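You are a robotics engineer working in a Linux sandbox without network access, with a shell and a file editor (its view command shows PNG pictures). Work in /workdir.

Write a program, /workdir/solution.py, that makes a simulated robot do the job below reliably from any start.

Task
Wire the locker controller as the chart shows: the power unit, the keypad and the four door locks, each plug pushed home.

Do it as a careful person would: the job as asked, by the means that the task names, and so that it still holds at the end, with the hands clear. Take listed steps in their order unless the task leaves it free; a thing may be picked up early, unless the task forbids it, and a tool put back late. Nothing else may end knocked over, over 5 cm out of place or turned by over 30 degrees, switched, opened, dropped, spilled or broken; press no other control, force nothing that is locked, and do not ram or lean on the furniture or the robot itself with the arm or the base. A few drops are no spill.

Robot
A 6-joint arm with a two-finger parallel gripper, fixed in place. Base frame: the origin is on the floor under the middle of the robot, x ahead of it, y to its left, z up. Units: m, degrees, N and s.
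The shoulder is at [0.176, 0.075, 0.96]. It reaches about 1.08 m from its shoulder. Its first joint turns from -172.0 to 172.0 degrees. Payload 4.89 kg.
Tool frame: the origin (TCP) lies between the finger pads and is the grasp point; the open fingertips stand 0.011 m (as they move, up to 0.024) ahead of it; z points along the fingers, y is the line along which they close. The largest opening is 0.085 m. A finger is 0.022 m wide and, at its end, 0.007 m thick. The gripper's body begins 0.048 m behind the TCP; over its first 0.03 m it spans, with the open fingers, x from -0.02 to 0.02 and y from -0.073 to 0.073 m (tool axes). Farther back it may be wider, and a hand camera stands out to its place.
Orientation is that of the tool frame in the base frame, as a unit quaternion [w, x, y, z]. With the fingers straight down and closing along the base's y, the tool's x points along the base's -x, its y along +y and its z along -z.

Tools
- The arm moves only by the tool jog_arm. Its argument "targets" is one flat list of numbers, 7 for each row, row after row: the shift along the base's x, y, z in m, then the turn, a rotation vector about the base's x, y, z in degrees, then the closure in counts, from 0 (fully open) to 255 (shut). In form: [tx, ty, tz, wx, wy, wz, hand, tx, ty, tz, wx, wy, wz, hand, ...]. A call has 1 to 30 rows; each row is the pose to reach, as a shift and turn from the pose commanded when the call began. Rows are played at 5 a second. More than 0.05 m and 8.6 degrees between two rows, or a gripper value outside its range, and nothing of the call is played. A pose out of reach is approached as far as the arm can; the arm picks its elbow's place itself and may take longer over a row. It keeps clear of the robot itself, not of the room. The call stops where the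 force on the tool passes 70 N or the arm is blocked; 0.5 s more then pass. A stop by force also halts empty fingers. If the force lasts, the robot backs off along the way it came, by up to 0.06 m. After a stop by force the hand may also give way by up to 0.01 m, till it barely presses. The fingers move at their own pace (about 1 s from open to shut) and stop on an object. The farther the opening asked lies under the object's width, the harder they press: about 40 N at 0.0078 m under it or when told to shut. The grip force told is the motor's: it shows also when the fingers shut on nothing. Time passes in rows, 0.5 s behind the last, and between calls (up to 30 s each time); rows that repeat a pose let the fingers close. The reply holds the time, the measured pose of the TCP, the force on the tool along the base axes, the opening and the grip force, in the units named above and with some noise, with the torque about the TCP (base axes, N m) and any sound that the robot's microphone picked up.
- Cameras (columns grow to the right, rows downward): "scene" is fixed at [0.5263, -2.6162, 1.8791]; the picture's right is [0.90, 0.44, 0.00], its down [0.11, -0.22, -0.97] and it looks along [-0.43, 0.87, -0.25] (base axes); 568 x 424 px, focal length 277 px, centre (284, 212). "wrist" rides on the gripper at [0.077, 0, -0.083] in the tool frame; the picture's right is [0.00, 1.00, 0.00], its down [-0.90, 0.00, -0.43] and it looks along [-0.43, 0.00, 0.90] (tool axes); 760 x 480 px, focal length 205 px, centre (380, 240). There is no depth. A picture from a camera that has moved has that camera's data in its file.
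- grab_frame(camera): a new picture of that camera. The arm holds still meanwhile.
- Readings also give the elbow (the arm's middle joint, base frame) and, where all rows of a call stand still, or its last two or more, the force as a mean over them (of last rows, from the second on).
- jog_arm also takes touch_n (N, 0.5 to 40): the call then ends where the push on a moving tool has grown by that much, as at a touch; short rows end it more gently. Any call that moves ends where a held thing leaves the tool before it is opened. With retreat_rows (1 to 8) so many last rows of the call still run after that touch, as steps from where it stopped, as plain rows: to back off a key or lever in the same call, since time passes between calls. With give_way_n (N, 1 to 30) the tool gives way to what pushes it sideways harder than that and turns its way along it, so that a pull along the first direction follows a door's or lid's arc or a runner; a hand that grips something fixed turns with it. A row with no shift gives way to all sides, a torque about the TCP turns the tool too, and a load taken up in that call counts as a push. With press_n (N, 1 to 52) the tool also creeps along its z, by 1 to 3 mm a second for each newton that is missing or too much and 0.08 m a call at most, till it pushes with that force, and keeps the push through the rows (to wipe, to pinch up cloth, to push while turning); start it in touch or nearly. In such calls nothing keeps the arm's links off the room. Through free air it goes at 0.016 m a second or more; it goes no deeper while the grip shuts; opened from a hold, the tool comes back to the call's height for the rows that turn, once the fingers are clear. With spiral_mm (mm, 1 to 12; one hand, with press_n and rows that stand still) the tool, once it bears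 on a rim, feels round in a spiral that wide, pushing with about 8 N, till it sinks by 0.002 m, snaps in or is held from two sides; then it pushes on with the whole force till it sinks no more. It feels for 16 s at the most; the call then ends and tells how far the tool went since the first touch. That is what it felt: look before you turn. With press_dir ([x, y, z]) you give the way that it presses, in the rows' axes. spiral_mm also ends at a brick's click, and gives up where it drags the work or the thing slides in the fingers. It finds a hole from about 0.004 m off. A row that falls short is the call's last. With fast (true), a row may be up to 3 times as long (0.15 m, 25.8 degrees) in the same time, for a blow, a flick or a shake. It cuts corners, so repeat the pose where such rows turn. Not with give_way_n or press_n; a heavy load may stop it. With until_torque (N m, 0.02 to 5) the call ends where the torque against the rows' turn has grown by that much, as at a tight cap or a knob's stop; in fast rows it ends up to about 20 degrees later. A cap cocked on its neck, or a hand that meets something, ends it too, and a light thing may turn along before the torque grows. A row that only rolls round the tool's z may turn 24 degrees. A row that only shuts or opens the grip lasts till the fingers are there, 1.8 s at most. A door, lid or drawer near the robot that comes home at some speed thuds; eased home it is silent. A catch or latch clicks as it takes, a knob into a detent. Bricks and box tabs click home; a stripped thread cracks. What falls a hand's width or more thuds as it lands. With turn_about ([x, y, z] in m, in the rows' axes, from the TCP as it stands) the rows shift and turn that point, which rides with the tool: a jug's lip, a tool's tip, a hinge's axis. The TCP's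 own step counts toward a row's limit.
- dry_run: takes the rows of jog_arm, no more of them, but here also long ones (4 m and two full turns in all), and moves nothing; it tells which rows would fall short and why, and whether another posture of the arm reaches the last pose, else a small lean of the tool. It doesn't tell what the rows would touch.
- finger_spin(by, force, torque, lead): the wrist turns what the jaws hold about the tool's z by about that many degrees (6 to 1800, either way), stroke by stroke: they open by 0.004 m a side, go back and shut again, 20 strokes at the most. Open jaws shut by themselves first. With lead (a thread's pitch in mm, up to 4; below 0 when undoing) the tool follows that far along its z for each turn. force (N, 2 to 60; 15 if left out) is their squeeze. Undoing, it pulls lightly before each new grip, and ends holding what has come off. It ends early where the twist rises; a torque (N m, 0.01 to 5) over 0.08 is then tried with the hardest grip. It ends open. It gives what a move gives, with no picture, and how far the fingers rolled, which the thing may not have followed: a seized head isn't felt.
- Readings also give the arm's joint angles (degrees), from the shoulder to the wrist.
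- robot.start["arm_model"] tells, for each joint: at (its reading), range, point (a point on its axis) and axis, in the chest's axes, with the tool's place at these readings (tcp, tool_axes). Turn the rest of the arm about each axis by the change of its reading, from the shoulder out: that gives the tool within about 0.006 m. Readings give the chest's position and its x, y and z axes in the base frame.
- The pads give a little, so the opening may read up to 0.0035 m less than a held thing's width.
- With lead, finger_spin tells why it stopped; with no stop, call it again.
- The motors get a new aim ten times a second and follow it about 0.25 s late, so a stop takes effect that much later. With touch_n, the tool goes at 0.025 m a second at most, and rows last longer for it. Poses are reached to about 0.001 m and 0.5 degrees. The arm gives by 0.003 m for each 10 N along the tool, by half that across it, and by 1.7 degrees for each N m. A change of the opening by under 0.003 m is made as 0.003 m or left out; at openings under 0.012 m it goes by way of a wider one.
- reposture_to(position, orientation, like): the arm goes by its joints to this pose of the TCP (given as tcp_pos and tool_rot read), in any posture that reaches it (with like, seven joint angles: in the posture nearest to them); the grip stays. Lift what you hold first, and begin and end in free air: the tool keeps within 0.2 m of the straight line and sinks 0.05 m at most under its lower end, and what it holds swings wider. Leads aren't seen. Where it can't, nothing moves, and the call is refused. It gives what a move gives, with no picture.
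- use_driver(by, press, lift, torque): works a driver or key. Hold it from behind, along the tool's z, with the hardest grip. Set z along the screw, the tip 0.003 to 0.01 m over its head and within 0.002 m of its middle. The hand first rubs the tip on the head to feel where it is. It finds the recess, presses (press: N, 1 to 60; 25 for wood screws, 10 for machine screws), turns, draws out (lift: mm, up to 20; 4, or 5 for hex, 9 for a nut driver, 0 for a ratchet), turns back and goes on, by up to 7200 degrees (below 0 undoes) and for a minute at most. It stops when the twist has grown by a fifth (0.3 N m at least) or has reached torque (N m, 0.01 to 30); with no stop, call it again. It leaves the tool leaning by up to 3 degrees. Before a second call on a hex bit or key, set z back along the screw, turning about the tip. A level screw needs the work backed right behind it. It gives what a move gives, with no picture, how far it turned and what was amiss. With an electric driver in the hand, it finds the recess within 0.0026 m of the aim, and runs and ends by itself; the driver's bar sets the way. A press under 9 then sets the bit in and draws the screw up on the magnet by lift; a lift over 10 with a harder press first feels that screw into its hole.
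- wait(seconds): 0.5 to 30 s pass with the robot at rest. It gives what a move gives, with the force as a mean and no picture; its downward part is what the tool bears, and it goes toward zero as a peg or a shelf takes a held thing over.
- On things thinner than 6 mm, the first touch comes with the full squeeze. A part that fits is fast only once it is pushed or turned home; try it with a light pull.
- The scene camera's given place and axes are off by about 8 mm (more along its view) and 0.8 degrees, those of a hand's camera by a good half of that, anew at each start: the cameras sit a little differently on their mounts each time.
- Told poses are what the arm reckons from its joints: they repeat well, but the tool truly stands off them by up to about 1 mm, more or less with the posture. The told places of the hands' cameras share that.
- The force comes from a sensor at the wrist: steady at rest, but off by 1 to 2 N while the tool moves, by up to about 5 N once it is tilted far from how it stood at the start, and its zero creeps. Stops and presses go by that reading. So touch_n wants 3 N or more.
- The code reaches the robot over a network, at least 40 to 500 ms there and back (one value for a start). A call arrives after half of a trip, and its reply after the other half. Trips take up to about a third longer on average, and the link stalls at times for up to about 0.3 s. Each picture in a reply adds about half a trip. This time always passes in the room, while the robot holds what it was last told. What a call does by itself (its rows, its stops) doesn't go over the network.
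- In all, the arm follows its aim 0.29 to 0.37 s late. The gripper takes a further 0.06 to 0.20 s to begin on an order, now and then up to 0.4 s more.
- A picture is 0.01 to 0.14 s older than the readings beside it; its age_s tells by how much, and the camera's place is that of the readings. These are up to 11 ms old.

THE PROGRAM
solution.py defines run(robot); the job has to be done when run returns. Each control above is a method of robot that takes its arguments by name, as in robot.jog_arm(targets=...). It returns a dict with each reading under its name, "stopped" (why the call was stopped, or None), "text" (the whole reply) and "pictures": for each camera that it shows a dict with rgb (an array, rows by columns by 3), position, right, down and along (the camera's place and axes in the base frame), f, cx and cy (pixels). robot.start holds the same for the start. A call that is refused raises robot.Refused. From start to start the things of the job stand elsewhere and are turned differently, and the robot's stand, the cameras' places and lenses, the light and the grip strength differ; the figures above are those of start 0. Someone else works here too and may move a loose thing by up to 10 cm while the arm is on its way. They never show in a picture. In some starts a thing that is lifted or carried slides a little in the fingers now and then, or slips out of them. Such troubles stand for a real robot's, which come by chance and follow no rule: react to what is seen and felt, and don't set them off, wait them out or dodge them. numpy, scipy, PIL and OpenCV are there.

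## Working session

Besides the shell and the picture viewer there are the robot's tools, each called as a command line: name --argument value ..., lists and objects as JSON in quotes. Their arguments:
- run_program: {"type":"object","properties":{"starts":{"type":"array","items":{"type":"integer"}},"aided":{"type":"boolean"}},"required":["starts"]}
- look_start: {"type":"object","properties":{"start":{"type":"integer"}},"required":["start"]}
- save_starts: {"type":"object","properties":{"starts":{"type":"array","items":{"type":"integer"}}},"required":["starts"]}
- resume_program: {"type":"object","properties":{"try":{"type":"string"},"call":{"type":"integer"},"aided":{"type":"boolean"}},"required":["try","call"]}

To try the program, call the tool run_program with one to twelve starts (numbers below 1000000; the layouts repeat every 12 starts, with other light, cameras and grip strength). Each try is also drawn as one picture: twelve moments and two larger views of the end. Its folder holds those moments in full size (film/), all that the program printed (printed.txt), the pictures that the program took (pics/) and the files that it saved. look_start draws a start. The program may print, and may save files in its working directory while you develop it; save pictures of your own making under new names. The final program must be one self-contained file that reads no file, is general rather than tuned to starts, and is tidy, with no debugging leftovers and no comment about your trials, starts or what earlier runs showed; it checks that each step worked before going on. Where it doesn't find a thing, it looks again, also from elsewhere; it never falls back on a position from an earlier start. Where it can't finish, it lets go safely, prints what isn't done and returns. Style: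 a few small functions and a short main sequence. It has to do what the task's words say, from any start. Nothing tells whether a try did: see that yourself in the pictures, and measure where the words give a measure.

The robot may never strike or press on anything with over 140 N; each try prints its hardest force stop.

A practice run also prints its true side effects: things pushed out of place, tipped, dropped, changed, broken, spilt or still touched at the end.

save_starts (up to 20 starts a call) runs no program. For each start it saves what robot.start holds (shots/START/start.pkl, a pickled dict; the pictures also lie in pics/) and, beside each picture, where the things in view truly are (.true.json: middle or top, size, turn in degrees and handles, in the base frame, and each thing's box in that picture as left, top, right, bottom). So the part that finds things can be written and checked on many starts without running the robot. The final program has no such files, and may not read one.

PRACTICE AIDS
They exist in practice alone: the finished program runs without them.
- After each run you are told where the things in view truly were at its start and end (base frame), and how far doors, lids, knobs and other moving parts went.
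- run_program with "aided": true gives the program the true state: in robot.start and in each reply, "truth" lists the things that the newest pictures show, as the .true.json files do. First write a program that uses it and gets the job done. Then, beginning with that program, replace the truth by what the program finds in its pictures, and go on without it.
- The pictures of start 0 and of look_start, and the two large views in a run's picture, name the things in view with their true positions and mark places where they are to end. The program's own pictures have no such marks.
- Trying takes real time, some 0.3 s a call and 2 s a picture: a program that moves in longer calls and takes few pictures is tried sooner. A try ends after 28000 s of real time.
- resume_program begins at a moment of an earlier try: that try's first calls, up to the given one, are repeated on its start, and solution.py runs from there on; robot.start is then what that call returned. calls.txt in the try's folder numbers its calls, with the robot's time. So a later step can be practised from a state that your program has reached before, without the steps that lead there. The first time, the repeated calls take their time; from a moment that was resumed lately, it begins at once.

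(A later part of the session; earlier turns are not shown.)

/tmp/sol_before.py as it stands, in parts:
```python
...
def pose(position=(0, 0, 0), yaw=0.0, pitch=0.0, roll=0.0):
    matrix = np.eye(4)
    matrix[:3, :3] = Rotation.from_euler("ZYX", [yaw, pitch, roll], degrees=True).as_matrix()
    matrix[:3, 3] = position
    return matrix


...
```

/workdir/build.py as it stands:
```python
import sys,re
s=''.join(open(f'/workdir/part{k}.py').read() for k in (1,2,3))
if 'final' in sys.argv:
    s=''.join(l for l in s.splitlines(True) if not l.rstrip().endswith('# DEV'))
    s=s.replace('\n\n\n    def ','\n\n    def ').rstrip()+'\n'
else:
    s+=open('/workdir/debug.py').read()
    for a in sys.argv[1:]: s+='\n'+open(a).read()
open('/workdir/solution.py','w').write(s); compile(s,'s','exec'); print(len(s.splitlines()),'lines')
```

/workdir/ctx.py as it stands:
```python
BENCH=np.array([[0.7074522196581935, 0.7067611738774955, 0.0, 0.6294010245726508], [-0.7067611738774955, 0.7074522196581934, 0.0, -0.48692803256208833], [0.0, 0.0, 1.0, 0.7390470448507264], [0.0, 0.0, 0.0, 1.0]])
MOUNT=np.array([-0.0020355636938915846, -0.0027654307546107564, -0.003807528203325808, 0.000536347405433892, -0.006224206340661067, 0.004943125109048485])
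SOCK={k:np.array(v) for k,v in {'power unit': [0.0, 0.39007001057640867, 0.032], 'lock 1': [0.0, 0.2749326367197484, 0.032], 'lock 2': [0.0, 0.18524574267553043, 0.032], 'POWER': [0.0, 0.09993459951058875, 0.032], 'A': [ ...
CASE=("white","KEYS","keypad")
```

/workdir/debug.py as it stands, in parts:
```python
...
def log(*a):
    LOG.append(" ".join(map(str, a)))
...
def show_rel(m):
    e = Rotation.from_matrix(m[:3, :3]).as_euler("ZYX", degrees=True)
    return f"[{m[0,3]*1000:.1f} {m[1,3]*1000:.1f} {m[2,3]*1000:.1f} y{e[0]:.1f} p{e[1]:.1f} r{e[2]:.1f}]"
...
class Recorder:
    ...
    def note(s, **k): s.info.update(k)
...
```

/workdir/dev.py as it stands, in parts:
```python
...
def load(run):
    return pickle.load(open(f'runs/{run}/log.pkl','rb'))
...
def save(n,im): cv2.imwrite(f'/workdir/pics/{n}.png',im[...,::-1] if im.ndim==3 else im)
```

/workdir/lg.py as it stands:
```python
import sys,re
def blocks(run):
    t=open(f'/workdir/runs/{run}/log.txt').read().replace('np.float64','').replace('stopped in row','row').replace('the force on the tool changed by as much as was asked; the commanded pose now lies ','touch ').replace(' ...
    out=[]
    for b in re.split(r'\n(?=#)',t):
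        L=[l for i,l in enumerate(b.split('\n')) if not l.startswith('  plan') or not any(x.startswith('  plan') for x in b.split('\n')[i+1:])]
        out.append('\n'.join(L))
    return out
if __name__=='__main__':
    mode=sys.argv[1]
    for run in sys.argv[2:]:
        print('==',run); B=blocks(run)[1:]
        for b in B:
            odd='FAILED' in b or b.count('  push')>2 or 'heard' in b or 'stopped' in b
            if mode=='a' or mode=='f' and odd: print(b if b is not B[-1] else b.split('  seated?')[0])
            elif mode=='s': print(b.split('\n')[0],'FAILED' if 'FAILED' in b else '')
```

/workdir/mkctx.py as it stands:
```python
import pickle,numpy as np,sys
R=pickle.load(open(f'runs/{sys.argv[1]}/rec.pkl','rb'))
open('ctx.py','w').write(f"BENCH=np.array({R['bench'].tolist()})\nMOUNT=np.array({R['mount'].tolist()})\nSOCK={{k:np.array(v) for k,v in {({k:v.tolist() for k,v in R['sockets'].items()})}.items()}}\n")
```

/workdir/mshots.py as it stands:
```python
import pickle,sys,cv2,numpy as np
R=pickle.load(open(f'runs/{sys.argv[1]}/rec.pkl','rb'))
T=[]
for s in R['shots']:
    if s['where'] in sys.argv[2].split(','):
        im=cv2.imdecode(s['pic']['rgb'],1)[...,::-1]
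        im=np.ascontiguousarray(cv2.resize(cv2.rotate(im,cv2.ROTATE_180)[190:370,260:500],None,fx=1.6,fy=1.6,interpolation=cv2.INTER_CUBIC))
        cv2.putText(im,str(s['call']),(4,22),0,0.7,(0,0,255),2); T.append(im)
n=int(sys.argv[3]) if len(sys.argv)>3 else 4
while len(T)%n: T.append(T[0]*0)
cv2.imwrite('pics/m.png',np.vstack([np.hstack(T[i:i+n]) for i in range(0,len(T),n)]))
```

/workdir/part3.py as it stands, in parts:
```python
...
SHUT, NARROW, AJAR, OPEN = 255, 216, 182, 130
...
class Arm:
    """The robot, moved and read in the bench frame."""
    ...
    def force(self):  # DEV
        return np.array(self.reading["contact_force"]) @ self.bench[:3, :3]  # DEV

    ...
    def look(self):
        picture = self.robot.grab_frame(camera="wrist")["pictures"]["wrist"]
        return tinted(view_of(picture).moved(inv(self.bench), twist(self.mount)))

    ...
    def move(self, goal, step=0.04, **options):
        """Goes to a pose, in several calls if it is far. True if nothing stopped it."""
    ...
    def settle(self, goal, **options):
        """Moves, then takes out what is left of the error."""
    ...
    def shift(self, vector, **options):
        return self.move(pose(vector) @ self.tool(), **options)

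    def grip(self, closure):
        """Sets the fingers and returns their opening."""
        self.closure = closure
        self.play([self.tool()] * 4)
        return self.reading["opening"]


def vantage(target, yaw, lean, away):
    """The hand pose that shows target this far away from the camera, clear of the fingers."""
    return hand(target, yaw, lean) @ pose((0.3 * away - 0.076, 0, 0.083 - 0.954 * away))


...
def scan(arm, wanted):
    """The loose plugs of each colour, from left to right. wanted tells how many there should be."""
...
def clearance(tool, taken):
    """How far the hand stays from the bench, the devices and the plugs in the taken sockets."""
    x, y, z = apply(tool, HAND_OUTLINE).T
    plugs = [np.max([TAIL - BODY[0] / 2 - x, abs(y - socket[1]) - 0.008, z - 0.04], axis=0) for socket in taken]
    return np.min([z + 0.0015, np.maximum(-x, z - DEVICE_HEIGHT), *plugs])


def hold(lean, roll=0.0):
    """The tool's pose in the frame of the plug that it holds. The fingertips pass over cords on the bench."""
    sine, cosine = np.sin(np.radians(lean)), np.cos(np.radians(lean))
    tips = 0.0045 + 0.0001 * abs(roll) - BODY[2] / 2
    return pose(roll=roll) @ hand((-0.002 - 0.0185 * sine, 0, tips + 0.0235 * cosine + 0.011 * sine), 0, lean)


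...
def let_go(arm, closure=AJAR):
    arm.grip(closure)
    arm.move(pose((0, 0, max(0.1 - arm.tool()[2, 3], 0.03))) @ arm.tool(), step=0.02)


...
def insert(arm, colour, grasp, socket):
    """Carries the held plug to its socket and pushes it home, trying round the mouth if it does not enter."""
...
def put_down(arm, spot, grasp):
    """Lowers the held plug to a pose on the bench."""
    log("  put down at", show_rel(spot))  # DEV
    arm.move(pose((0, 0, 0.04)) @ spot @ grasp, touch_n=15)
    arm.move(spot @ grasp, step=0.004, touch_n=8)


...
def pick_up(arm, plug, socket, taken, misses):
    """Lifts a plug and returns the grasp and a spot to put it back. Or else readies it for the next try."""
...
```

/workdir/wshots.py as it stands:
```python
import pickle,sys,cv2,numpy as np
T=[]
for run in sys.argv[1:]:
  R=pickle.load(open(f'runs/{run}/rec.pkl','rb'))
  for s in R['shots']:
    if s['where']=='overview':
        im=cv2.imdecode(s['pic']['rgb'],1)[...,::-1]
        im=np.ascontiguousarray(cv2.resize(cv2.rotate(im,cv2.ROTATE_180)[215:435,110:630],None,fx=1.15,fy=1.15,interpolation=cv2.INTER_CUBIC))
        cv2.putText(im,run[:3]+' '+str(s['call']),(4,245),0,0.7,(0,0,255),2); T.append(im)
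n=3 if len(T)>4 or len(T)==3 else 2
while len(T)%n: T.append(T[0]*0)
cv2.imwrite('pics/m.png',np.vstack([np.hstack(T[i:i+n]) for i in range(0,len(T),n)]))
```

View /workdir/pics/m.png

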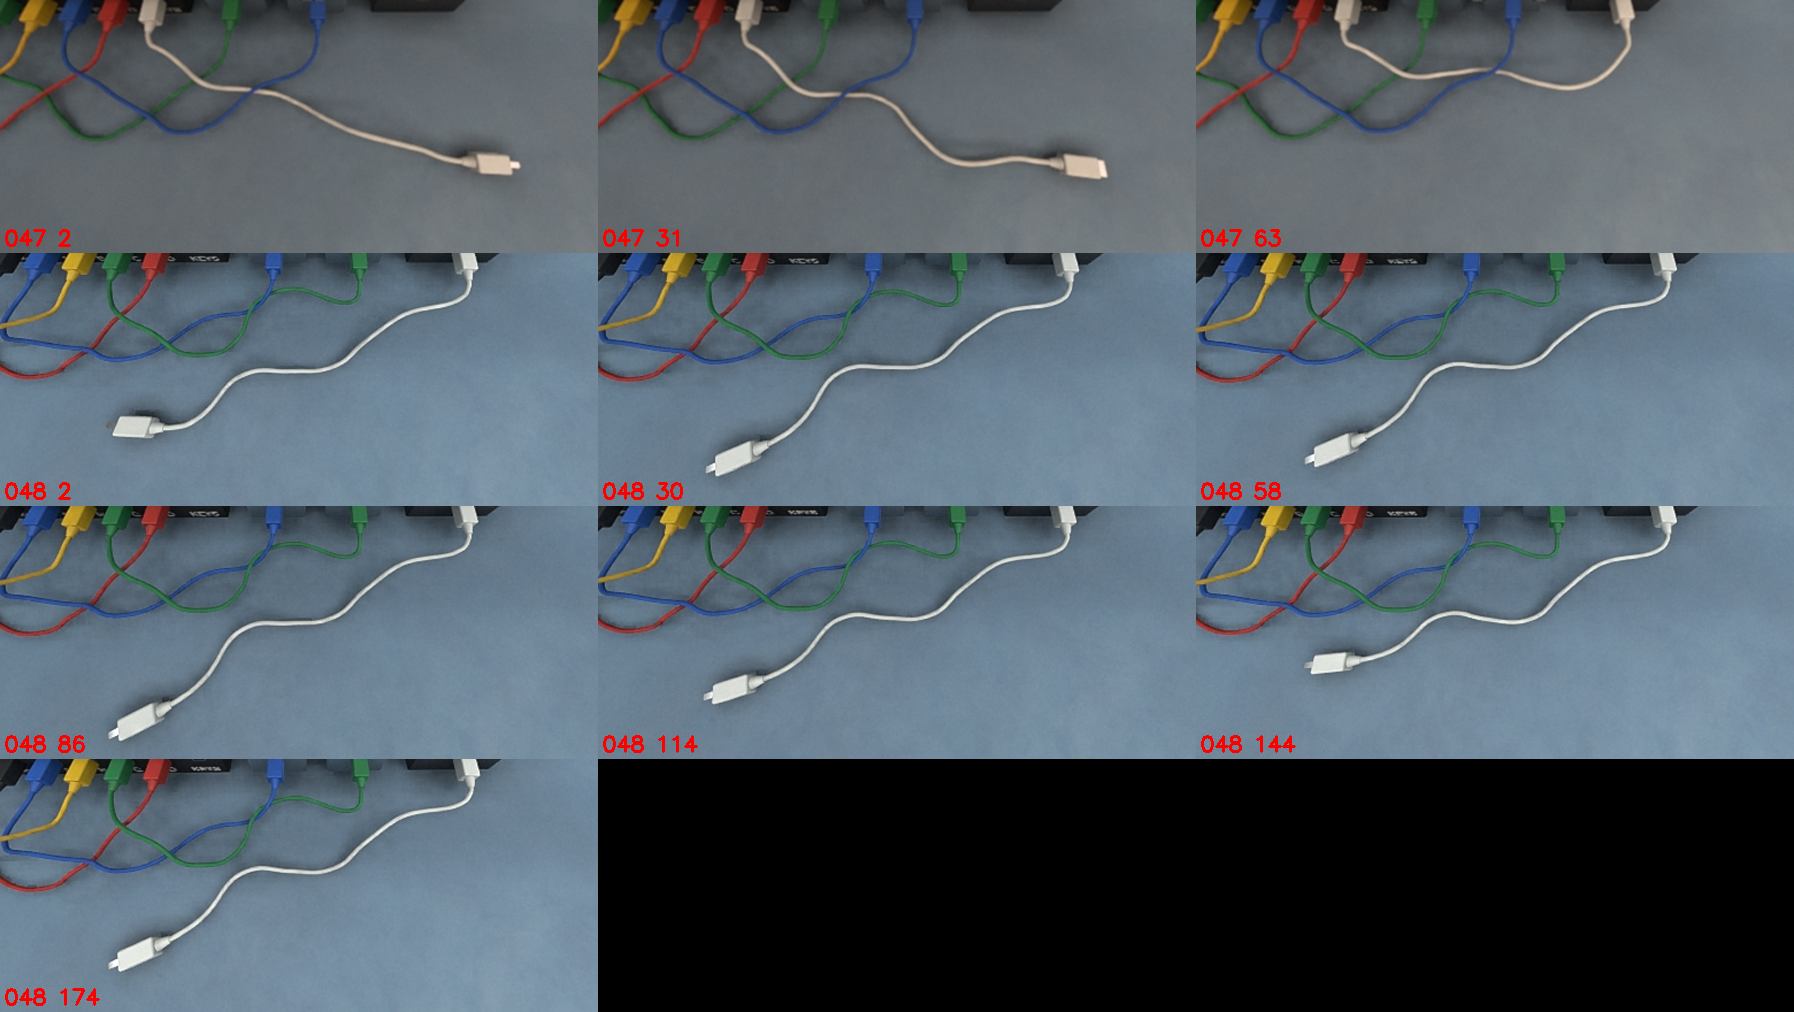

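```bash
cd /workdir && python3 lg.py a 045_start200 | cut -c1-170 | grep -A12 -E "call (961|991) " | grep -vE "look|plan"; python3 - <<'EOF'
import pickle,numpy as np
R=pickle.load(open('/workdir/runs/048_start200/rec.pkl','rb'))
for s in R['shots'][:14]:
    print(s['call'],s['where'],[{k:(np.round(v,3).tolist() if k!='name' else v) for k,v in t.items() if k in('centre','size','yaw','tilt')} for t in s['truth'] if t['name']=='white plug'])
EOF
```

```text
# keypad white(-146,-290,-96d s1.12) call 961 of 2
  both white(-146,-290,-96d s0.92) [-146.2 -290.4 1.5 y-96.2 p6.3 r0.0] 0.0 truth [0.1 0.1 0.9 y0 t84]
  take [0.5 0.3 0.1 y-0.2 p-0.2 r-0.2]
  width 0.0159 [-0.  -0.3  0.1]
  lifted 0.0159
  standoff 0 0.0159 truth [-1.7 -1.5 0.8 y-0 t90] [  0.638 -36.589]
  push [1.8 -0.3 -0.3 y0.1 p0.5 r-0.2] [-1.8 -1.2 -0.7]  snap 22
  push [1.8 -0.3 -0.2 y0.2 p0.9 r0.2] [-5.   0.4 -0.3]  32
  seated? [1.2 -0.5 0.0 y0.1] 0.96 1.0 truth [-0.1 -1.0 1.0 y-0 t89]
# KEYS white(-146,-117,76d s1.02) call 991 of 1
  both white(-148,-117,73d s0.43) [-147.9 -117.0 4.0 y72.5 p-5.9 r0.0] 0.0 truth [2.5 -0.7 2.3 y-1 t63]
  drag white [-140.9 -186.9 3.0 y-63.7] call 998
  take [-0.2 -0.3 0.3 y-0.1 p-0.3 r-0.1]
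  width 0.0027 [-0.  -0.1  0.6]
  FAILED
# KEYS white(-167,-192,69d s0.82) call 1013 of 1
  both white(-168,-187,59d s0.39) [-167.9 -187.3 3.6 y58.9 p-5.4 r-0.0] 0.0 truth [1.5 -0.4 3.8 y0 t62]
  take [-0.0 0.0 -0.0 y0.3 p0.0 r-0.1]
2 overview [{'centre': [0.458, -0.419, 0.749], 'size': [0.016, 0.015, 0.047], 'yaw': -47.0, 'tilt': 90}, {'centre': [0.344, -0.752, 0.772], 'size': [0.016, 0.015, 0.047], 'yaw': -139.0, 'tilt': 90}]
4 scan [{'centre': [0.458, -0.419, 0.749], 'size': [0.016, 0.015, 0.047], 'yaw': -47.0, 'tilt': 90}, {'centre': [0.344, -0.752, 0.772], 'size': [0.016, 0.015, 0.047], 'yaw': -139.0, 'tilt': 90}]
6 scan [{'centre': [0.458, -0.419, 0.749], 'size': [0.016, 0.015, 0.047], 'yaw': -47.0, 'tilt': 90}, {'centre': [0.344, -0.752, 0.772], 'size': [0.016, 0.015, 0.047], 'yaw': -139.0, 'tilt': 90}]
8 scan [{'centre': [0.458, -0.419, 0.749], 'size': [0.016, 0.015, 0.047], 'yaw': -47.0, 'tilt': 90}]
11 close_look [{'centre': [0.458, -0.419, 0.749], 'size': [0.016, 0.015, 0.047], 'yaw': -47.0, 'tilt': 90}]
13 close_look [{'centre': [0.458, -0.419, 0.749], 'size': [0.016, 0.015, 0.047], 'yaw': -47.0, 'tilt': 90}]
24 flip [{'centre': [0.48, -0.403, 0.8], 'size': [0.016, 0.015, 0.047], 'yaw': -4.0, 'tilt': 90}]
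30 overview [{'centre': [0.439, -0.413, 0.748], 'size': [0.016, 0.015, 0.047], 'yaw': -23.0, 'tilt': 90}, {'centre': [0.344, -0.752, 0.772], 'size': [0.016, 0.015, 0.047], 'yaw': -139.0, 'tilt': 90}]
32 scan [{'centre': [0.439, -0.413, 0.748], 'size': [0.016, 0.015, 0.047], 'yaw': -23.0, 'tilt': 90}, {'centre': [0.344, -0.752, 0.772], 'size': [0.016, 0.015, 0.047], 'yaw': -139.0, 'tilt': 90}]
34 scan [{'centre': [0.439, -0.413, 0.748], 'size': [0.016, 0.015, 0.047], 'yaw': -23.0, 'tilt': 90}, {'centre': [0.344, -0.752, 0.772], 'size': [0.016, 0.015, 0.047], 'yaw': -139.0, 'tilt': 90}]
36 scan [{'centre': [0.439, -0.413, 0.748], 'size': [0.016, 0.015, 0.047], 'yaw': -23.0, 'tilt': 90}]
39 close_look [{'centre': [0.439, -0.413, 0.748], 'size': [0.016, 0.015, 0.047], 'yaw': -23.0, 'tilt': 90}]
41 close_look [{'centre': [0.439, -0.413, 0.748], 'size': [0.016, 0.015, 0.047], 'yaw': -23.0, 'tilt': 90}]
52 flip [{'centre': [0.479, -0.403, 0.8], 'size': [0.016, 0.015, 0.047], 'yaw': -54.0, 'tilt': 90}]
```

```bash
cd /workdir && ls runs/*/log.txt | wc -l; cat runs/*/log.txt | grep -E "stopped:" | sed -E 's/row [0-9]+/row N/; s/\[.*//' | cut -c1-110 | sort | uniq -c | sort -rn | head; cat runs/*/log.txt | grep -E "heard" | sed -E 's/call.*//' | cut -c1-80 | sort | uniq -c | sort -rn | head; for r in runs/0[23]*/log.txt; do n=$(grep -E "lifted 0.01(4|5[0-4])" $r | wc -l); [ $n -gt 0 ] && echo $r $n; done; ls runs | cut -c1-3 | uniq -c | tail -28 | tr '\n' ' '
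```

```text
96
    191    stopped: stopped in row N: the force on the tool changed by as much as was asked; the commanded pose now li
      7    stopped: stopped in row N: the held thing left the tool; the commanded pose is now the measured one 
      3    stopped: stopped in row N: the arm was blocked (forearm on something outside); the commanded pose is now th
      1    stopped: stopped in row N: the force on the tool passed its limit at 70 N (the readings are from after the 
      3    heard  pop 
      1    heard  thud 
runs/021_start27/log.txt 1
      1 016       1 017      12 018       1 019       1 020       1 021      12 022      12 023       1 025      12 030       1 031       1 032       1 033      12 034      12 035      12 036       2 037       1 038       1 039       1 040       1 041       1 042       1 043       1 044       4 045       4 046       1 047       1 048 
```

```bash
cd /workdir && grep -E "held thing left|blocked|heard|70 N" runs/*/log.txt | sed -E 's/stopped in row [0-9]+: //; s/; the commanded.*one//' | cut -c1-170; for r in $(grep -l "held thing left" runs/*/log.txt); do echo == $r; grep -B3 -A3 "held thing left" $r | grep -vE "look|plan" | cut -c1-130 | head -24; done
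```

```text
runs/011_start4/log.txt:   heard  thud call 493
runs/012_start15/log.txt:   stopped: the held thing left the tool [-0.3  0.1 -1.4] {'touch_n': 10} call 346
runs/012_start20/log.txt:   stopped: the held thing left the tool [0.6 0.6 0.2] {'touch_n': 10} call 269
runs/018_start24/log.txt:   stopped: the held thing left the tool [-0.1 -1.1 -0.9] {'touch_n': 10} call 330
runs/018_start34/log.txt:   stopped: the held thing left the tool [-0.1  0.4 -0.2] {'touch_n': 10} call 223
runs/019_start27/log.txt:   stopped: the arm was blocked (forearm on something outside); the commanded pose is now the [ 3.9 -2.  -1.1] {} call 14
runs/019_start27/log.txt:   stopped: the arm was blocked (forearm on something outside); the commanded pose is now the [ 4.4 -2.1 -0.9] {} call 39
runs/019_start27/log.txt:   stopped: the force on the tool passed its limit at 70 N (the readings are from after the st [ 3.  -0.8  1.6] {} call 42
runs/019_start27/log.txt:   stopped: the arm was blocked (forearm on something outside); the commanded pose is now the [ 4.7 -1.1 -1.3] {} call 74
runs/031_start1079/log.txt:   heard  pop call 24
runs/031_start1079/log.txt:   heard  pop call 76
runs/033_start1079/log.txt:   heard  pop call 30
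runs/045_start200/log.txt:   stopped: the held thing left the tool [ 0.1 -0.3  0.8] {'touch_n': 10} call 781
runs/045_start200/log.txt:   stopped: the held thing left the tool [-0.8  0.6  3.5] {} call 899
runs/045_start200/log.txt:   stopped: the held thing left the tool [ 0.2  1.3 -0.4] {'touch_n': 10} call 901
== runs/012_start15/log.txt
  drag blue [-155.0 -180.7 3.0 y-180.0 p0.0 r0.0] call 338
  width 0.0029 [-0.6  0.6 14. ]
   stopped: stopped in row 3: the held thing left the tool; the commanded pose is now the measured one [-0.3  0.1 -1.4] {'touch_n'
  FAILED
# C blue(-103,-154,15d s0.95) call 356 of 4
== runs/012_start20/log.txt
  both blue(-165,34,75d s0.62) [-164.8 33.7 0.0 y75.4 p0.0 r0.0] 1.0 truth [-0.3 -0.7 -0.3 y-0 t90]
  width 0.016 [ 0.6 -0.1  0.7]
   stopped: stopped in row 2: the held thing left the tool; the commanded pose is now the measured one [0.6 0.6 0.2] {'touch_n': 1
  FAILED
# A blue(-161,33,71d s1.15) call 277 of 4
== runs/018_start24/log.txt
  take [-0.2 -0.3 -0.2 y0.2 p-0.1 r0.1]
  width 0.0161 [-0.1  0.1 -0.2]
   stopped: stopped in row 3: the held thing left the tool; the commanded pose is now the measured one [-0.1 -1.1 -0.9] {'touch_n'
  FAILED
# A green(-172,19,117d s1.05) call 338 of 2
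== runs/018_start34/log.txt
  take [0.1 -0.3 0.3 y0.4 p-0.3 r0.2]
  width 0.0161 [-0.1  0.3  0.5]
   stopped: stopped in row 3: the held thing left the tool; the commanded pose is now the measured one [-0.1  0.4 -0.2] {'touch_n'
  FAILED
# A blue(-133,-48,76d s1.02) call 231 of 6
== runs/045_start200/log.txt
  drag black [-140.7 -122.4 3.0 y55.2 p0.0 r0.0] call 774
  take [-0.2 -0.2 -2.1 y-0.1 p-0.0 r-0.1]
  width 0.0048 [-1.8  1.8 18.7]
   stopped: stopped in row 3: the held thing left the tool; the commanded pose is now the measured one [ 0.1 -0.3  0.8] {'touch_n'
  FAILED
# power unit black(-80,3,108d s0.51) call 790 of 4
--
  both white(-108,15,61d s0.84) [-108.1 15.4 3.1 y61.5 p14.9 r0.0] 0.23 truth [-1.0 -1.1 1.0 y-90 t78]
  take [0.4 0.5 1.5 y-0.1 p0.2 r-0.0]
   stopped: stopped in row 2: the held thing left the tool; the commanded pose is now the measured one [-0.8  0.6  3.5] {} call 89
  width 0.0153 [-0.8  0.6  3.5]
   stopped: stopped in row 2: the held thing left the tool; the commanded pose is now the measured one [ 0.2  1.3 -0.4] {'touch_n'
  FAILED
# POWER black(-94,78,-87d s0.66) call 909 of 3
```

```bash
cd /workdir && cat > x11.py <<'EOF'
def tip_over(arm, spot, grasp, roll):
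    put_down(arm, spot, grasp)
    arm.grip(AJAR)
    high = pose((0, 0, 0.0055)) @ hold(0)
    arm.settle(spot @ high); log("  high", arm.grip(SHUT))
    tool = spot @ pose(roll=-np.sign(spot[1, 0]) * roll) @ high
    arm.shift((0, 0, 0.015))
    arm.move(pose((0, 0, 0.02)) @ tool, touch_n=12)
    arm.move(tool, step=0.002, touch_n=5)
    log("  low", show_rel(inv(spot) @ arm.tool() @ inv(high)), round(clearance(arm.tool(), []), 4), arm.force().round(1))
    arm.shift((0, 0, 0.002))
    log("  open", arm.grip(198))
    arm.look()
    arm.shift(-0.03 * arm.tool()[:3, 2] * (1, 1, 0), step=0.005, touch_n=12)
    arm.look()
    arm.move(pose((0, 0, 0.1)) @ spot @ hold(10) if arm.shift((0, 0, 0.05)) else arm.tool())

def overview(arm, y):
    arm.move(vantage((-0.06, y, 0), 0, 0, 0.26))
    arm.look()

def run(robot):
    robot = Recorder(robot)
    arm = Arm(robot); arm.bench, arm.mount = BENCH, MOUNT
    colour, name, other = CASE
    side = np.sign(SOCK[name][1] - SOCK[other][1])
    mid = SOCK[other][1] + 0.17 * side
    try:
        robot.note(bench=arm.bench, mount=arm.mount, sockets=SOCK)
        overview(arm, mid)
        for roll in (60, 65, 70, 60):
            found = scan(arm, {colour: 1})[colour]
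            log("# flip", name, roll)
            held = pick_up(arm, found[0], SOCK[name], [], 1)
            if held:
                if arm.reading["opening"] > 0.0156:
                    log("  home", insert(arm, colour, held[0], SOCK[name])); let_go(arm); overview(arm, mid); break
                tip_over(arm, held[1], held[0], roll)
            overview(arm, mid)
    finally:
        robot.save()
EOF
python3 build.py ctx.py x11.py
```

```text
1104 lines
```

resume_program --try "045_start200" --call 1075 --aided true

```text
start 200: the program ran to its end; ended at 2623 s after 149 calls; force stops 0; side effects: none; picture: runs/049_start200/film.png
truly, at the start (base frame, m): black lead middle [0.819, -0.228, 0.743]; black plug middle [0.695, -0.366, 0.747], turned 138.0 degrees; white lead middle [0.411, -0.606, 0.743]; white plug middle [0.568, -0.507, 0.747], turned -58.0 degrees; white plug middle [0.253, -0.702, 0.747], turned 122.0 degrees; red lead middle [0.72, -0.297, 0.743]; red plug middle [0.592, -0.435, 0.747], turned 138.0 degrees; yellow lead middle [0.734, -0.114, 0.743]; yellow plug middle [0.871, 0.014, 0.747], turned -47.0 degrees; yellow plug middle [0.596, -0.24, 0.747], turned 133.0 degrees; green lead middle [0.39, -0.474, 0.744]; green plug middle [0.477, -0.307, 0.747], turned -25.0 degrees; green plug middle [0.272, -0.617, 0.747], turned 133.0 degrees; blue lead middle [0.373, -0.436, 0.743]; blue plug middle [0.538, -0.347, 0.747], turned -60.0 degrees
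truly, at the end (base frame, m): black lead middle [0.749, -0.263, 0.76]; black plug middle [0.69, -0.407, 0.772], turned -135.0 degrees; white lead middle [0.369, -0.585, 0.752]; white plug middle [0.43, -0.417, 0.749], turned -37.0 degrees; white plug middle [0.343, -0.753, 0.772], turned -135.0 degrees; red lead middle [0.605, -0.382, 0.757]; red plug middle [0.751, -0.348, 0.772], turned -134.0 degrees; red plug middle [0.578, -0.521, 0.772], turned -136.0 degrees; yellow lead middle [0.666, -0.342, 0.773]; yellow plug middle [0.635, -0.464, 0.772], turned -137.0 degrees; green lead middle [0.476, -0.54, 0.769]; green plug middle [0.606, -0.492, 0.772], turned -136.0 degrees; green plug middle [0.426, -0.673, 0.772], turned -136.0 degrees; blue lead middle [0.538, -0.461, 0.761]; blue plug middle [0.663, -0.436, 0.772], turned -136.0 degrees; blue plug middle [0.489, -0.61, 0.772], turned -135.0 degrees
failures 0
```

```bash
cd /workdir && grep -vE "look|plan" runs/049_start200/log.txt | cut -c1-150; python3 mshots.py 049_start200 tip_over,close_look 4
```

```text
# flip KEYS 60
  both white(-168,-72,87d s0.84) [-168.5 -71.6 0.0 y87.1 p0.0 r0.0] 0.0 truth [-1.0 0.7 2.5 y1 t90]
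  take [0.0 0.1 0.3 y0.3 p0.1 r-0.2]
  width 0.0147 [-0.1 -0.2  0.7]
  lifted 0.0147
  put down at [-168.0 -91.6 7.5 y87.1 p0.0 r0.0]
  high 0.0156
  low [0.4 -0.7 17.8 y-0.2 p0.1 r-52.5] 0.0128 [-2.1 -0.9  0.3]
  open 0.0192
# flip KEYS 65
  both white(-174,-79,90d s0.86) [-173.7 -79.2 0.0 y89.6 p0.0 r0.0] 0.0 truth [-1.2 0.5 2.5 y0 t90]
  take [-0.5 0.1 0.2 y0.3 p-0.3 r-0.1]
  width 0.0147 [ 0.6 -0.5  0.9]
  lifted 0.0147
  put down at [-174.0 -97.2 7.5 y89.6 p0.0 r0.0]
  high 0.0156
  low [0.1 -2.1 17.8 y0.4 p0.0 r-52.4] 0.0129 [-2.1 -0.3  0.6]
  open 0.0192
# flip KEYS 70
  both white(-178,-82,92d s0.85) [-178.4 -82.3 0.0 y92.1 p0.0 r0.0] 0.0 truth [-0.8 0.2 2.5 y1 t90]
  take [-0.2 0.9 0.1 y-0.1 p-0.1 r0.3]
  width 0.0153 [-0.4  0.   1.2]
  lifted 0.0147
  put down at [-178.0 -102.3 7.5 y92.1 p0.0 r0.0]
  high 0.0159
  low [-0.1 -1.8 17.0 y0.0 p-0.3 r-52.3] 0.012 [-1.3 -1.1  0.7]
  open 0.0192
# flip KEYS 60
  both white(-183,-86,95d s0.84) [-183.1 -85.9 0.0 y94.6 p0.0 r0.0] 0.0 truth [-0.8 0.4 2.5 y0 t90]
  take [-0.3 0.2 -0.3 y0.2 p0.1 r0.2]
  width 0.0147 [0.4 0.4 0.4]
  lifted 0.0147
  put down at [-184.0 -103.9 7.5 y94.6 p0.0 r0.0]
  high 0.0156
  low [0.1 -0.7 18.2 y-0.0 p-0.2 r-52.3] 0.0133 [-2.7 -0.8 -0.2]
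  open 0.0192
```

View /workdir/pics/m.png

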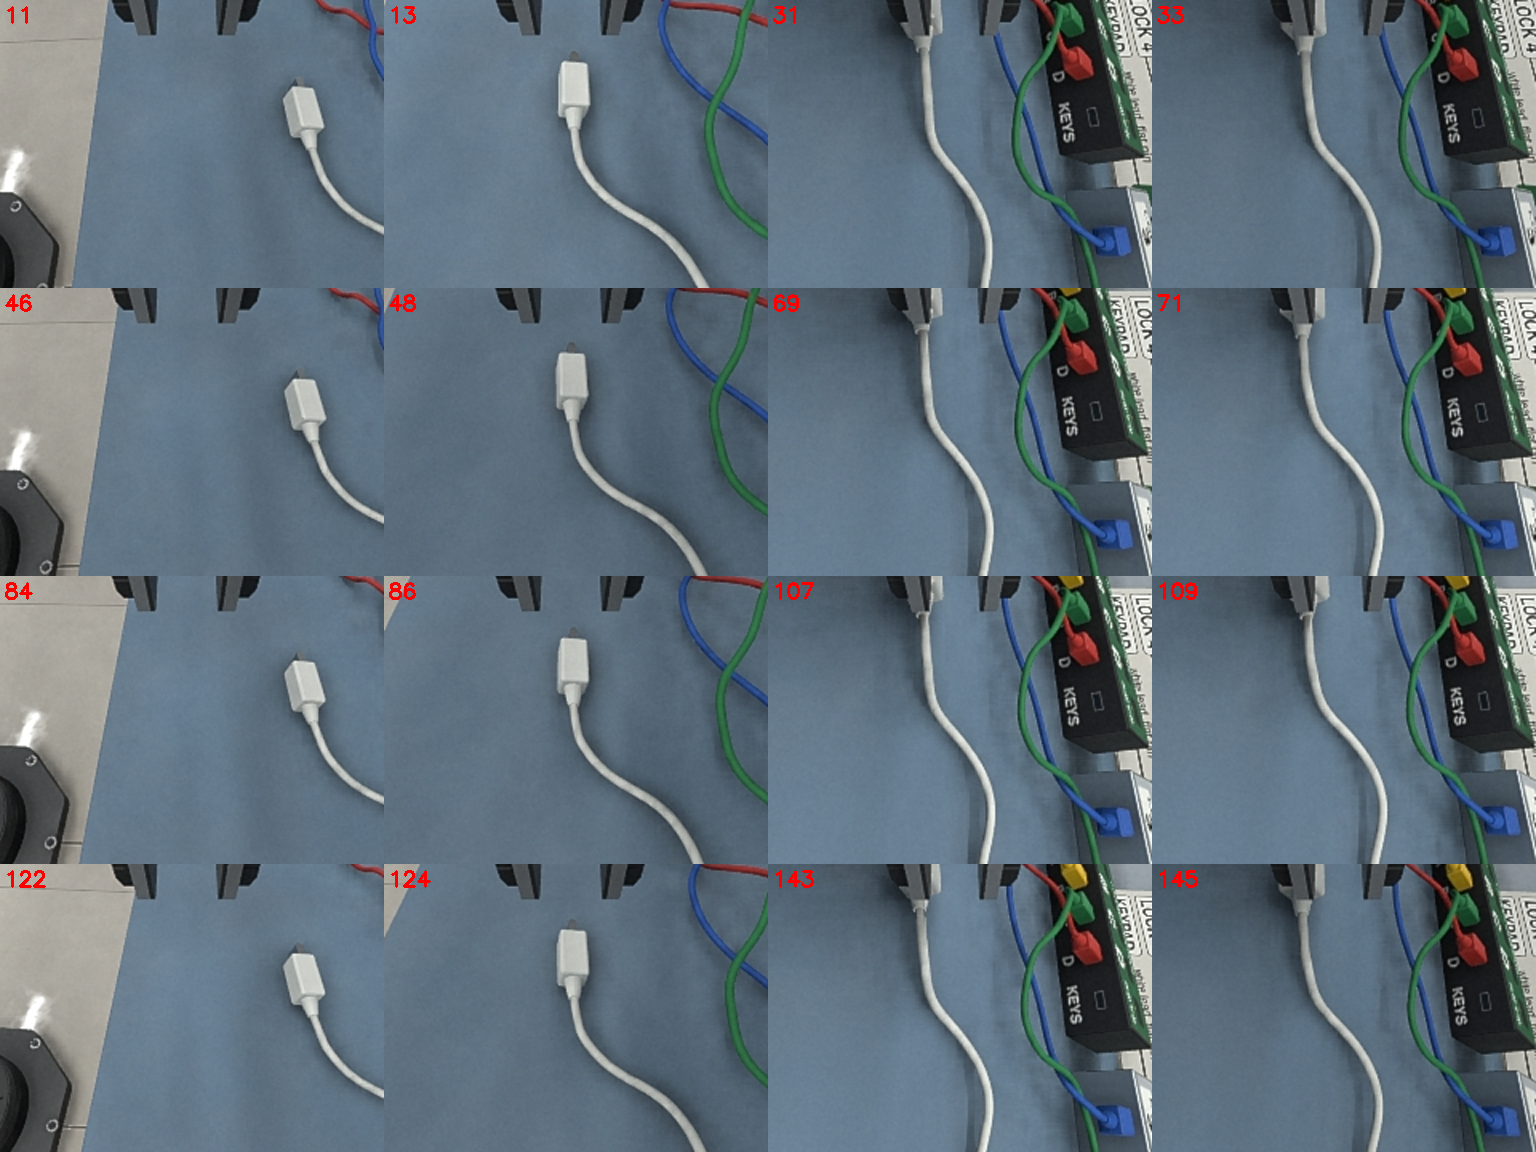

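```bash
cd /workdir && python3 mkctx.py 044_start73107 && cat > x12.py <<'EOF'
def turn_lead(arm, other, socket, grasp):
    side = np.sign(socket[1] - other[1])
    y = np.clip(other[1], -0.25, 0.25) - 0.04 * side
    for along, height, yaw in ((0, 0.37, 0), (0.25, 0.16, 0), (0.32, 0.065, 25)):
        arm.move(pose((-0.09, y + along * side, height), -side * yaw) @ grasp, touch_n=12)
        log("  at", show_rel(arm.tool() @ inv(grasp)), arm.force().round(1))
        arm.look()
    let_go(arm, OPEN)

def overview(arm):
    arm.move(vantage((-0.06, -0.3, 0), 0, 0, 0.28))
    arm.look()

def run(robot):
    robot = Recorder(robot)
    arm = Arm(robot); arm.bench, arm.mount = BENCH, MOUNT
    try:
        robot.note(bench=arm.bench, mount=arm.mount, sockets=SOCK)
        overview(arm)
        for name, other, k in (("keypad", "KEYS", -1),) * 3 + (("KEYS", "keypad", 0),) * 4:
            log("#", name)
            plug = scan(arm, {"white": 2})["white"][k]
            held = pick_up(arm, plug, SOCK[name], [], 1)
            if held: turn_lead(arm, SOCK[other], SOCK[name], held[0])
            overview(arm)
    finally:
        robot.save()
EOF
python3 build.py ctx.py x12.py
```

```text
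1089 lines
```

resume_program --try "036_start73107" --call 90 --aided true

```text
start 73107: the program ran to its end; ended at 765 s after 218 calls; force stops 0; side effects: none; picture: runs/050_start73107/film.png
truly, at the start (base frame, m): black lead middle [0.607, 0.348, 0.743]; black plug middle [0.498, 0.497, 0.747], turned 36.0 degrees; red lead middle [0.536, 0.273, 0.743]; red plug middle [0.426, 0.425, 0.747], turned 35.0 degrees; red plug middle [0.643, 0.119, 0.747], turned -145.0 degrees; yellow lead middle [0.465, 0.325, 0.743]; yellow plug middle [0.373, 0.488, 0.747], turned 31.0 degrees; yellow plug middle [0.566, 0.167, 0.747], turned -149.0 degrees; blue lead middle [0.883, -0.107, 0.743]; blue plug middle [0.79, 0.056, 0.747], turned 29.0 degrees; blue plug middle [0.973, -0.271, 0.747], turned -151.0 degrees
truly, at the end (base frame, m): black lead middle [0.604, 0.344, 0.743]; black plug middle [0.704, 0.185, 0.747], turned -146.0 degrees; white lead middle [0.75, 0.051, 0.757]; white plug middle [0.727, 0.215, 0.748], turned -12.0 degrees; white plug middle [0.858, -0.062, 0.752], turned -169.0 degrees; red lead middle [0.536, 0.273, 0.743]; red plug middle [0.643, 0.119, 0.747], turned -145.0 degrees; green lead middle [0.887, -0.038, 0.743]; green plug middle [0.797, 0.122, 0.747], turned 26.0 degrees; green plug middle [0.997, -0.186, 0.747], turned -142.0 degrees; blue lead middle [0.881, -0.108, 0.743]; blue plug middle [0.791, 0.057, 0.747], turned 26.0 degrees; blue plug middle [0.973, -0.271, 0.747], turned -151.0 degrees
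failures 0
```

```bash
cd /workdir && grep -E "^# |both|lifted|heard|stopped" runs/050_start73107/log.txt | cut -c1-150; python3 wshots.py 050_start73107
```

```text
# keypad
  both white(-32,-373,-37d s0.76) [-31.7 -372.9 0.0 y-37.1 p0.0 r0.0] 0.0 truth [0.3 0.6 1.0 y9 t90]
  lifted 0.0148
# keypad
  both white(-111,-451,-39d s0.77) [-110.6 -450.8 0.0 y-39.1 p0.0 r0.0] 0.0 truth [1.1 0.4 -0.0 y-180 t90]
  lifted 0.0159
# keypad
  both white(-132,-456,-49d s0.39) [-131.9 -456.0 0.0 y-48.9 p0.0 r0.0] 0.0 truth [1.5 0.3 4.0 y179 t76]
  lifted 0.0159
# KEYS
  both white(-167,-111,81d s0.90) [-167.4 -110.8 0.0 y81.0 p0.0 r0.0] 0.0 truth [-0.1 -0.7 -0.0 y-180 t90]
   stopped: stopped in row 13: the force on the tool changed by as much as was asked; the commanded pose now lie [-1.1 -0.4  0.4] {'touch_n': 8} call 
# KEYS
  both white(-228,-150,100d s0.89) [-228.0 -149.8 0.0 y100.2 p0.0 r0.0] 0.0 truth [-0.3 -1.0 -0.0 y180 t90]
  lifted 0.0159
# KEYS
  both white(-66,83,17d s0.80) [-65.6 82.5 0.0 y16.7 p0.0 r0.0] 0.0 truth [0.9 -0.3 2.0 y-91 t88]
  lifted 0.0148
# KEYS
  both white(-67,45,26d s0.32) [-67.2 45.1 4.2 y26.4 p11.9 r0.2] 0.0 truth [-0.0 -0.2 1.8 y8 t81]
  lifted 0.0159
```

View /workdir/pics/m.png

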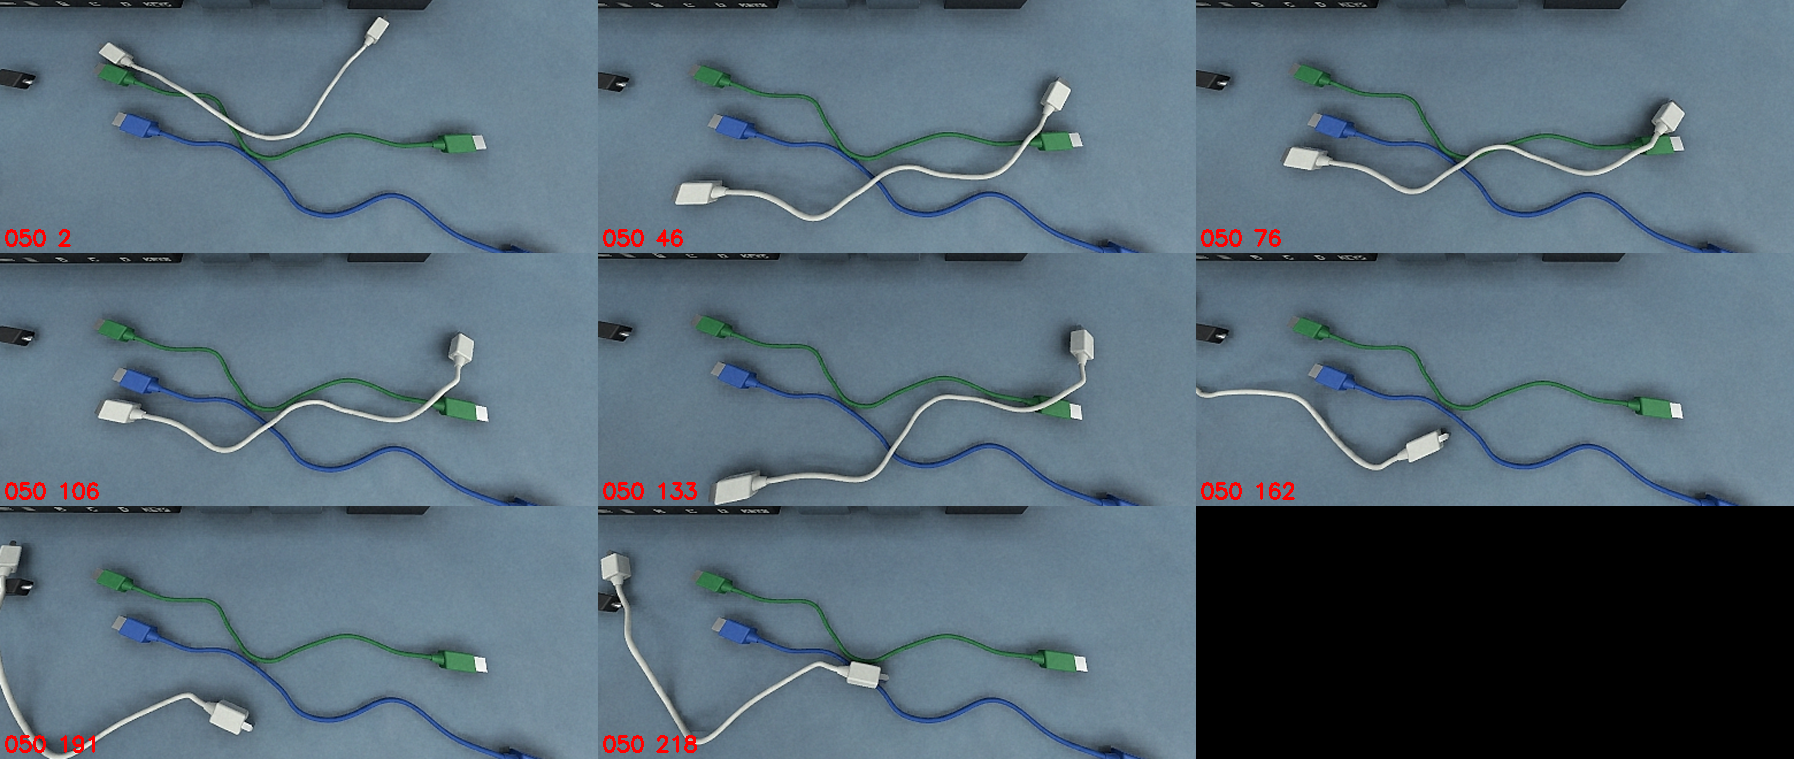

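```bash
cd /workdir && python3 mkctx.py 045_start200 && echo 'CASE=("white","KEYS","keypad")' >> ctx.py && cat > x13.py <<'EOF'
def turn_lead(arm, other, side, grasp):
    for along, height, yaw in ((0.08, 0.28, 0), (0.22, 0.16, 0), (0.27, 0.065, 25)):
        arm.move(pose((-0.09, other[1] + along * side, height), -side * yaw) @ grasp, touch_n=6)
        log("  at", show_rel(arm.tool() @ inv(grasp)), arm.force().round(1))
    let_go(arm, OPEN)

def overview(arm, y):
    arm.move(vantage((-0.06, y, 0), 0, 0, 0.26))
    arm.look()

def run(robot):
    robot = Recorder(robot)
    arm = Arm(robot); arm.bench, arm.mount = BENCH, MOUNT
    colour, name, other = CASE
    side = np.sign(SOCK[name][1] - SOCK[other][1])
    mid = SOCK[other][1] + 0.17 * side
    try:
        robot.note(bench=arm.bench, mount=arm.mount, sockets=SOCK)
        overview(arm, mid)
        for _ in range(4):
            found = scan(arm, {colour: 1})[colour]
            log("# flip", name)
            held = pick_up(arm, found[0], SOCK[name], [], 1)
            if held:
                if arm.reading["opening"] > 0.0156:
                    log("  home", insert(arm, colour, held[0], SOCK[name])); let_go(arm); overview(arm, mid); break
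                turn_lead(arm, SOCK[other], side, held[0])
            overview(arm, mid)
    finally:
        robot.save()
EOF
python3 build.py ctx.py x13.py
```

```text
1093 lines
```

resume_program --try "045_start200" --call 1075 --aided true

```text
start 200: the program ran to its end; ended at 2628 s after 101 calls; force stops 0; side effects: none; picture: runs/051_start200/film.png
truly, at the start (base frame, m): black lead middle [0.819, -0.228, 0.743]; black plug middle [0.695, -0.366, 0.747], turned 138.0 degrees; white lead middle [0.411, -0.606, 0.743]; white plug middle [0.568, -0.507, 0.747], turned -58.0 degrees; white plug middle [0.253, -0.702, 0.747], turned 122.0 degrees; red lead middle [0.72, -0.297, 0.743]; red plug middle [0.592, -0.435, 0.747], turned 138.0 degrees; yellow lead middle [0.734, -0.114, 0.743]; yellow plug middle [0.871, 0.014, 0.747], turned -47.0 degrees; yellow plug middle [0.596, -0.24, 0.747], turned 133.0 degrees; green lead middle [0.39, -0.474, 0.744]; green plug middle [0.477, -0.307, 0.747], turned -25.0 degrees; green plug middle [0.272, -0.617, 0.747], turned 133.0 degrees; blue lead middle [0.373, -0.436, 0.743]; blue plug middle [0.538, -0.347, 0.747], turned -60.0 degrees
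truly, at the end (base frame, m): black lead middle [0.749, -0.263, 0.76]; black plug middle [0.69, -0.407, 0.772], turned -135.0 degrees; white lead middle [0.378, -0.596, 0.753]; white plug middle [0.505, -0.494, 0.751], turned -15.0 degrees; white plug middle [0.343, -0.753, 0.772], turned -134.0 degrees; red lead middle [0.605, -0.382, 0.756]; red plug middle [0.751, -0.348, 0.772], turned -134.0 degrees; red plug middle [0.578, -0.521, 0.772], turned -136.0 degrees; yellow lead middle [0.666, -0.342, 0.773]; yellow plug middle [0.635, -0.464, 0.772], turned -137.0 degrees; green lead middle [0.475, -0.538, 0.766]; green plug middle [0.606, -0.493, 0.772], turned -134.0 degrees; green plug middle [0.426, -0.673, 0.772], turned -137.0 degrees; blue lead middle [0.537, -0.463, 0.758]; blue plug middle [0.663, -0.436, 0.772], turned -136.0 degrees; blue plug middle [0.489, -0.61, 0.772], turned -134.0 degrees
failures 0
```

```bash
cd /workdir && grep -vE "plan" runs/051_start200/log.txt | cut -c1-150; python3 wshots.py 051_start200
```

```text
# flip KEYS
  look ['white(-168,-71,88d s1.11)'] ['white(-168,-71,87d s1.02)']
  both white(-168,-72,87d s0.84) [-168.5 -71.7 0.0 y87.2 p0.0 r0.0] 0.0 truth [-0.9 0.7 2.5 y1 t90]
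  take [0.0 0.2 -0.0 y-0.2 p0.2 r-0.0]
  width 0.0153 [ 0.3 -0.   0.2]
  lifted 0.0153
  at [-89.7 -309.9 280.3 y-0.2 p-0.2 r0.3] [-0.6  0.3  0.2]
  at [-89.9 -170.1 160.1 y0.4 p-0.2 r-0.3] [-0.1 -0.1  0.1]
  at [-90.2 -119.8 65.4 y-25.3 p0.1 r-0.1] [-0.1  0.1  0.8]
# flip KEYS
  look ['white(-75,-95,38d s0.63)'] ['white(-77,-93,31d s0.75)']
  both white(-79,-95,33d s0.69) [-78.8 -95.5 4.2 y33.2 p11.7 r0.2] 0.0 truth [-1.3 0.6 1.9 y52 t75]
  take [0.2 0.5 -0.7 y0.3 p-0.2 r0.0]
  width 0.0156 [-0.6  0.1  0.2]
  lifted 0.0156
  at [-89.8 -309.8 279.9 y0.0 p0.4 r-0.1] [-0.5  0.1  0. ]
  at [-89.9 -169.6 160.6 y0.1 p-0.1 r-0.2] [-0.1 -0.1  0.4]
  at [-90.5 -119.7 64.8 y-25.0 p0.1 r0.2] [-0.1 -0.4  0.5]
# flip KEYS
  look ['white(-75,-96,36d s0.73)'] ['white(-76,-95,30d s0.87)']
  both white(-78,-97,31d s0.81) [-77.7 -96.6 3.5 y31.3 p10.8 r0.1] 0.0 truth [-1.1 0.1 1.7 y70 t76]
  take [0.1 -0.0 -0.3 y0.4 p-0.0 r-0.1]
  width 0.0147 [-0.5  0.2  0.8]
  lifted 0.0147
  at [-89.3 -309.7 279.6 y0.4 p0.2 r0.0] [-0.4 -0.1 -0.3]
  at [-90.3 -169.6 160.5 y-0.1 p-0.2 r-0.1] [-0.6 -0.3  0. ]
  at [-89.6 -120.4 64.5 y-25.3 p-0.0 r-0.1] [-0.6 -0.5  0.4]
# flip KEYS
  look ['white(-78,-91,42d s0.74)'] ['white(-79,-89,36d s0.91)']
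  both white(-81,-91,38d s0.84) [-80.6 -91.0 3.2 y37.6 p8.6 r0.1] 0.0 truth [-0.6 -0.8 1.1 y80 t78]
  take [0.4 0.0 0.1 y-0.4 p0.2 r-0.1]
  width 0.0153 [ 0.3 -0.6  1.1]
  lifted 0.0153
  at [-90.1 -309.7 279.4 y-0.3 p0.1 r-0.2] [ 0.1  0.3 -0.1]
  at [-89.0 -169.8 160.5 y-0.2 p0.1 r0.3] [-0.6 -0.1  0.1]
  at [-90.2 -119.5 64.8 y-24.9 p-0.2 r-0.0] [-0.1 -0.6  0.7]
```

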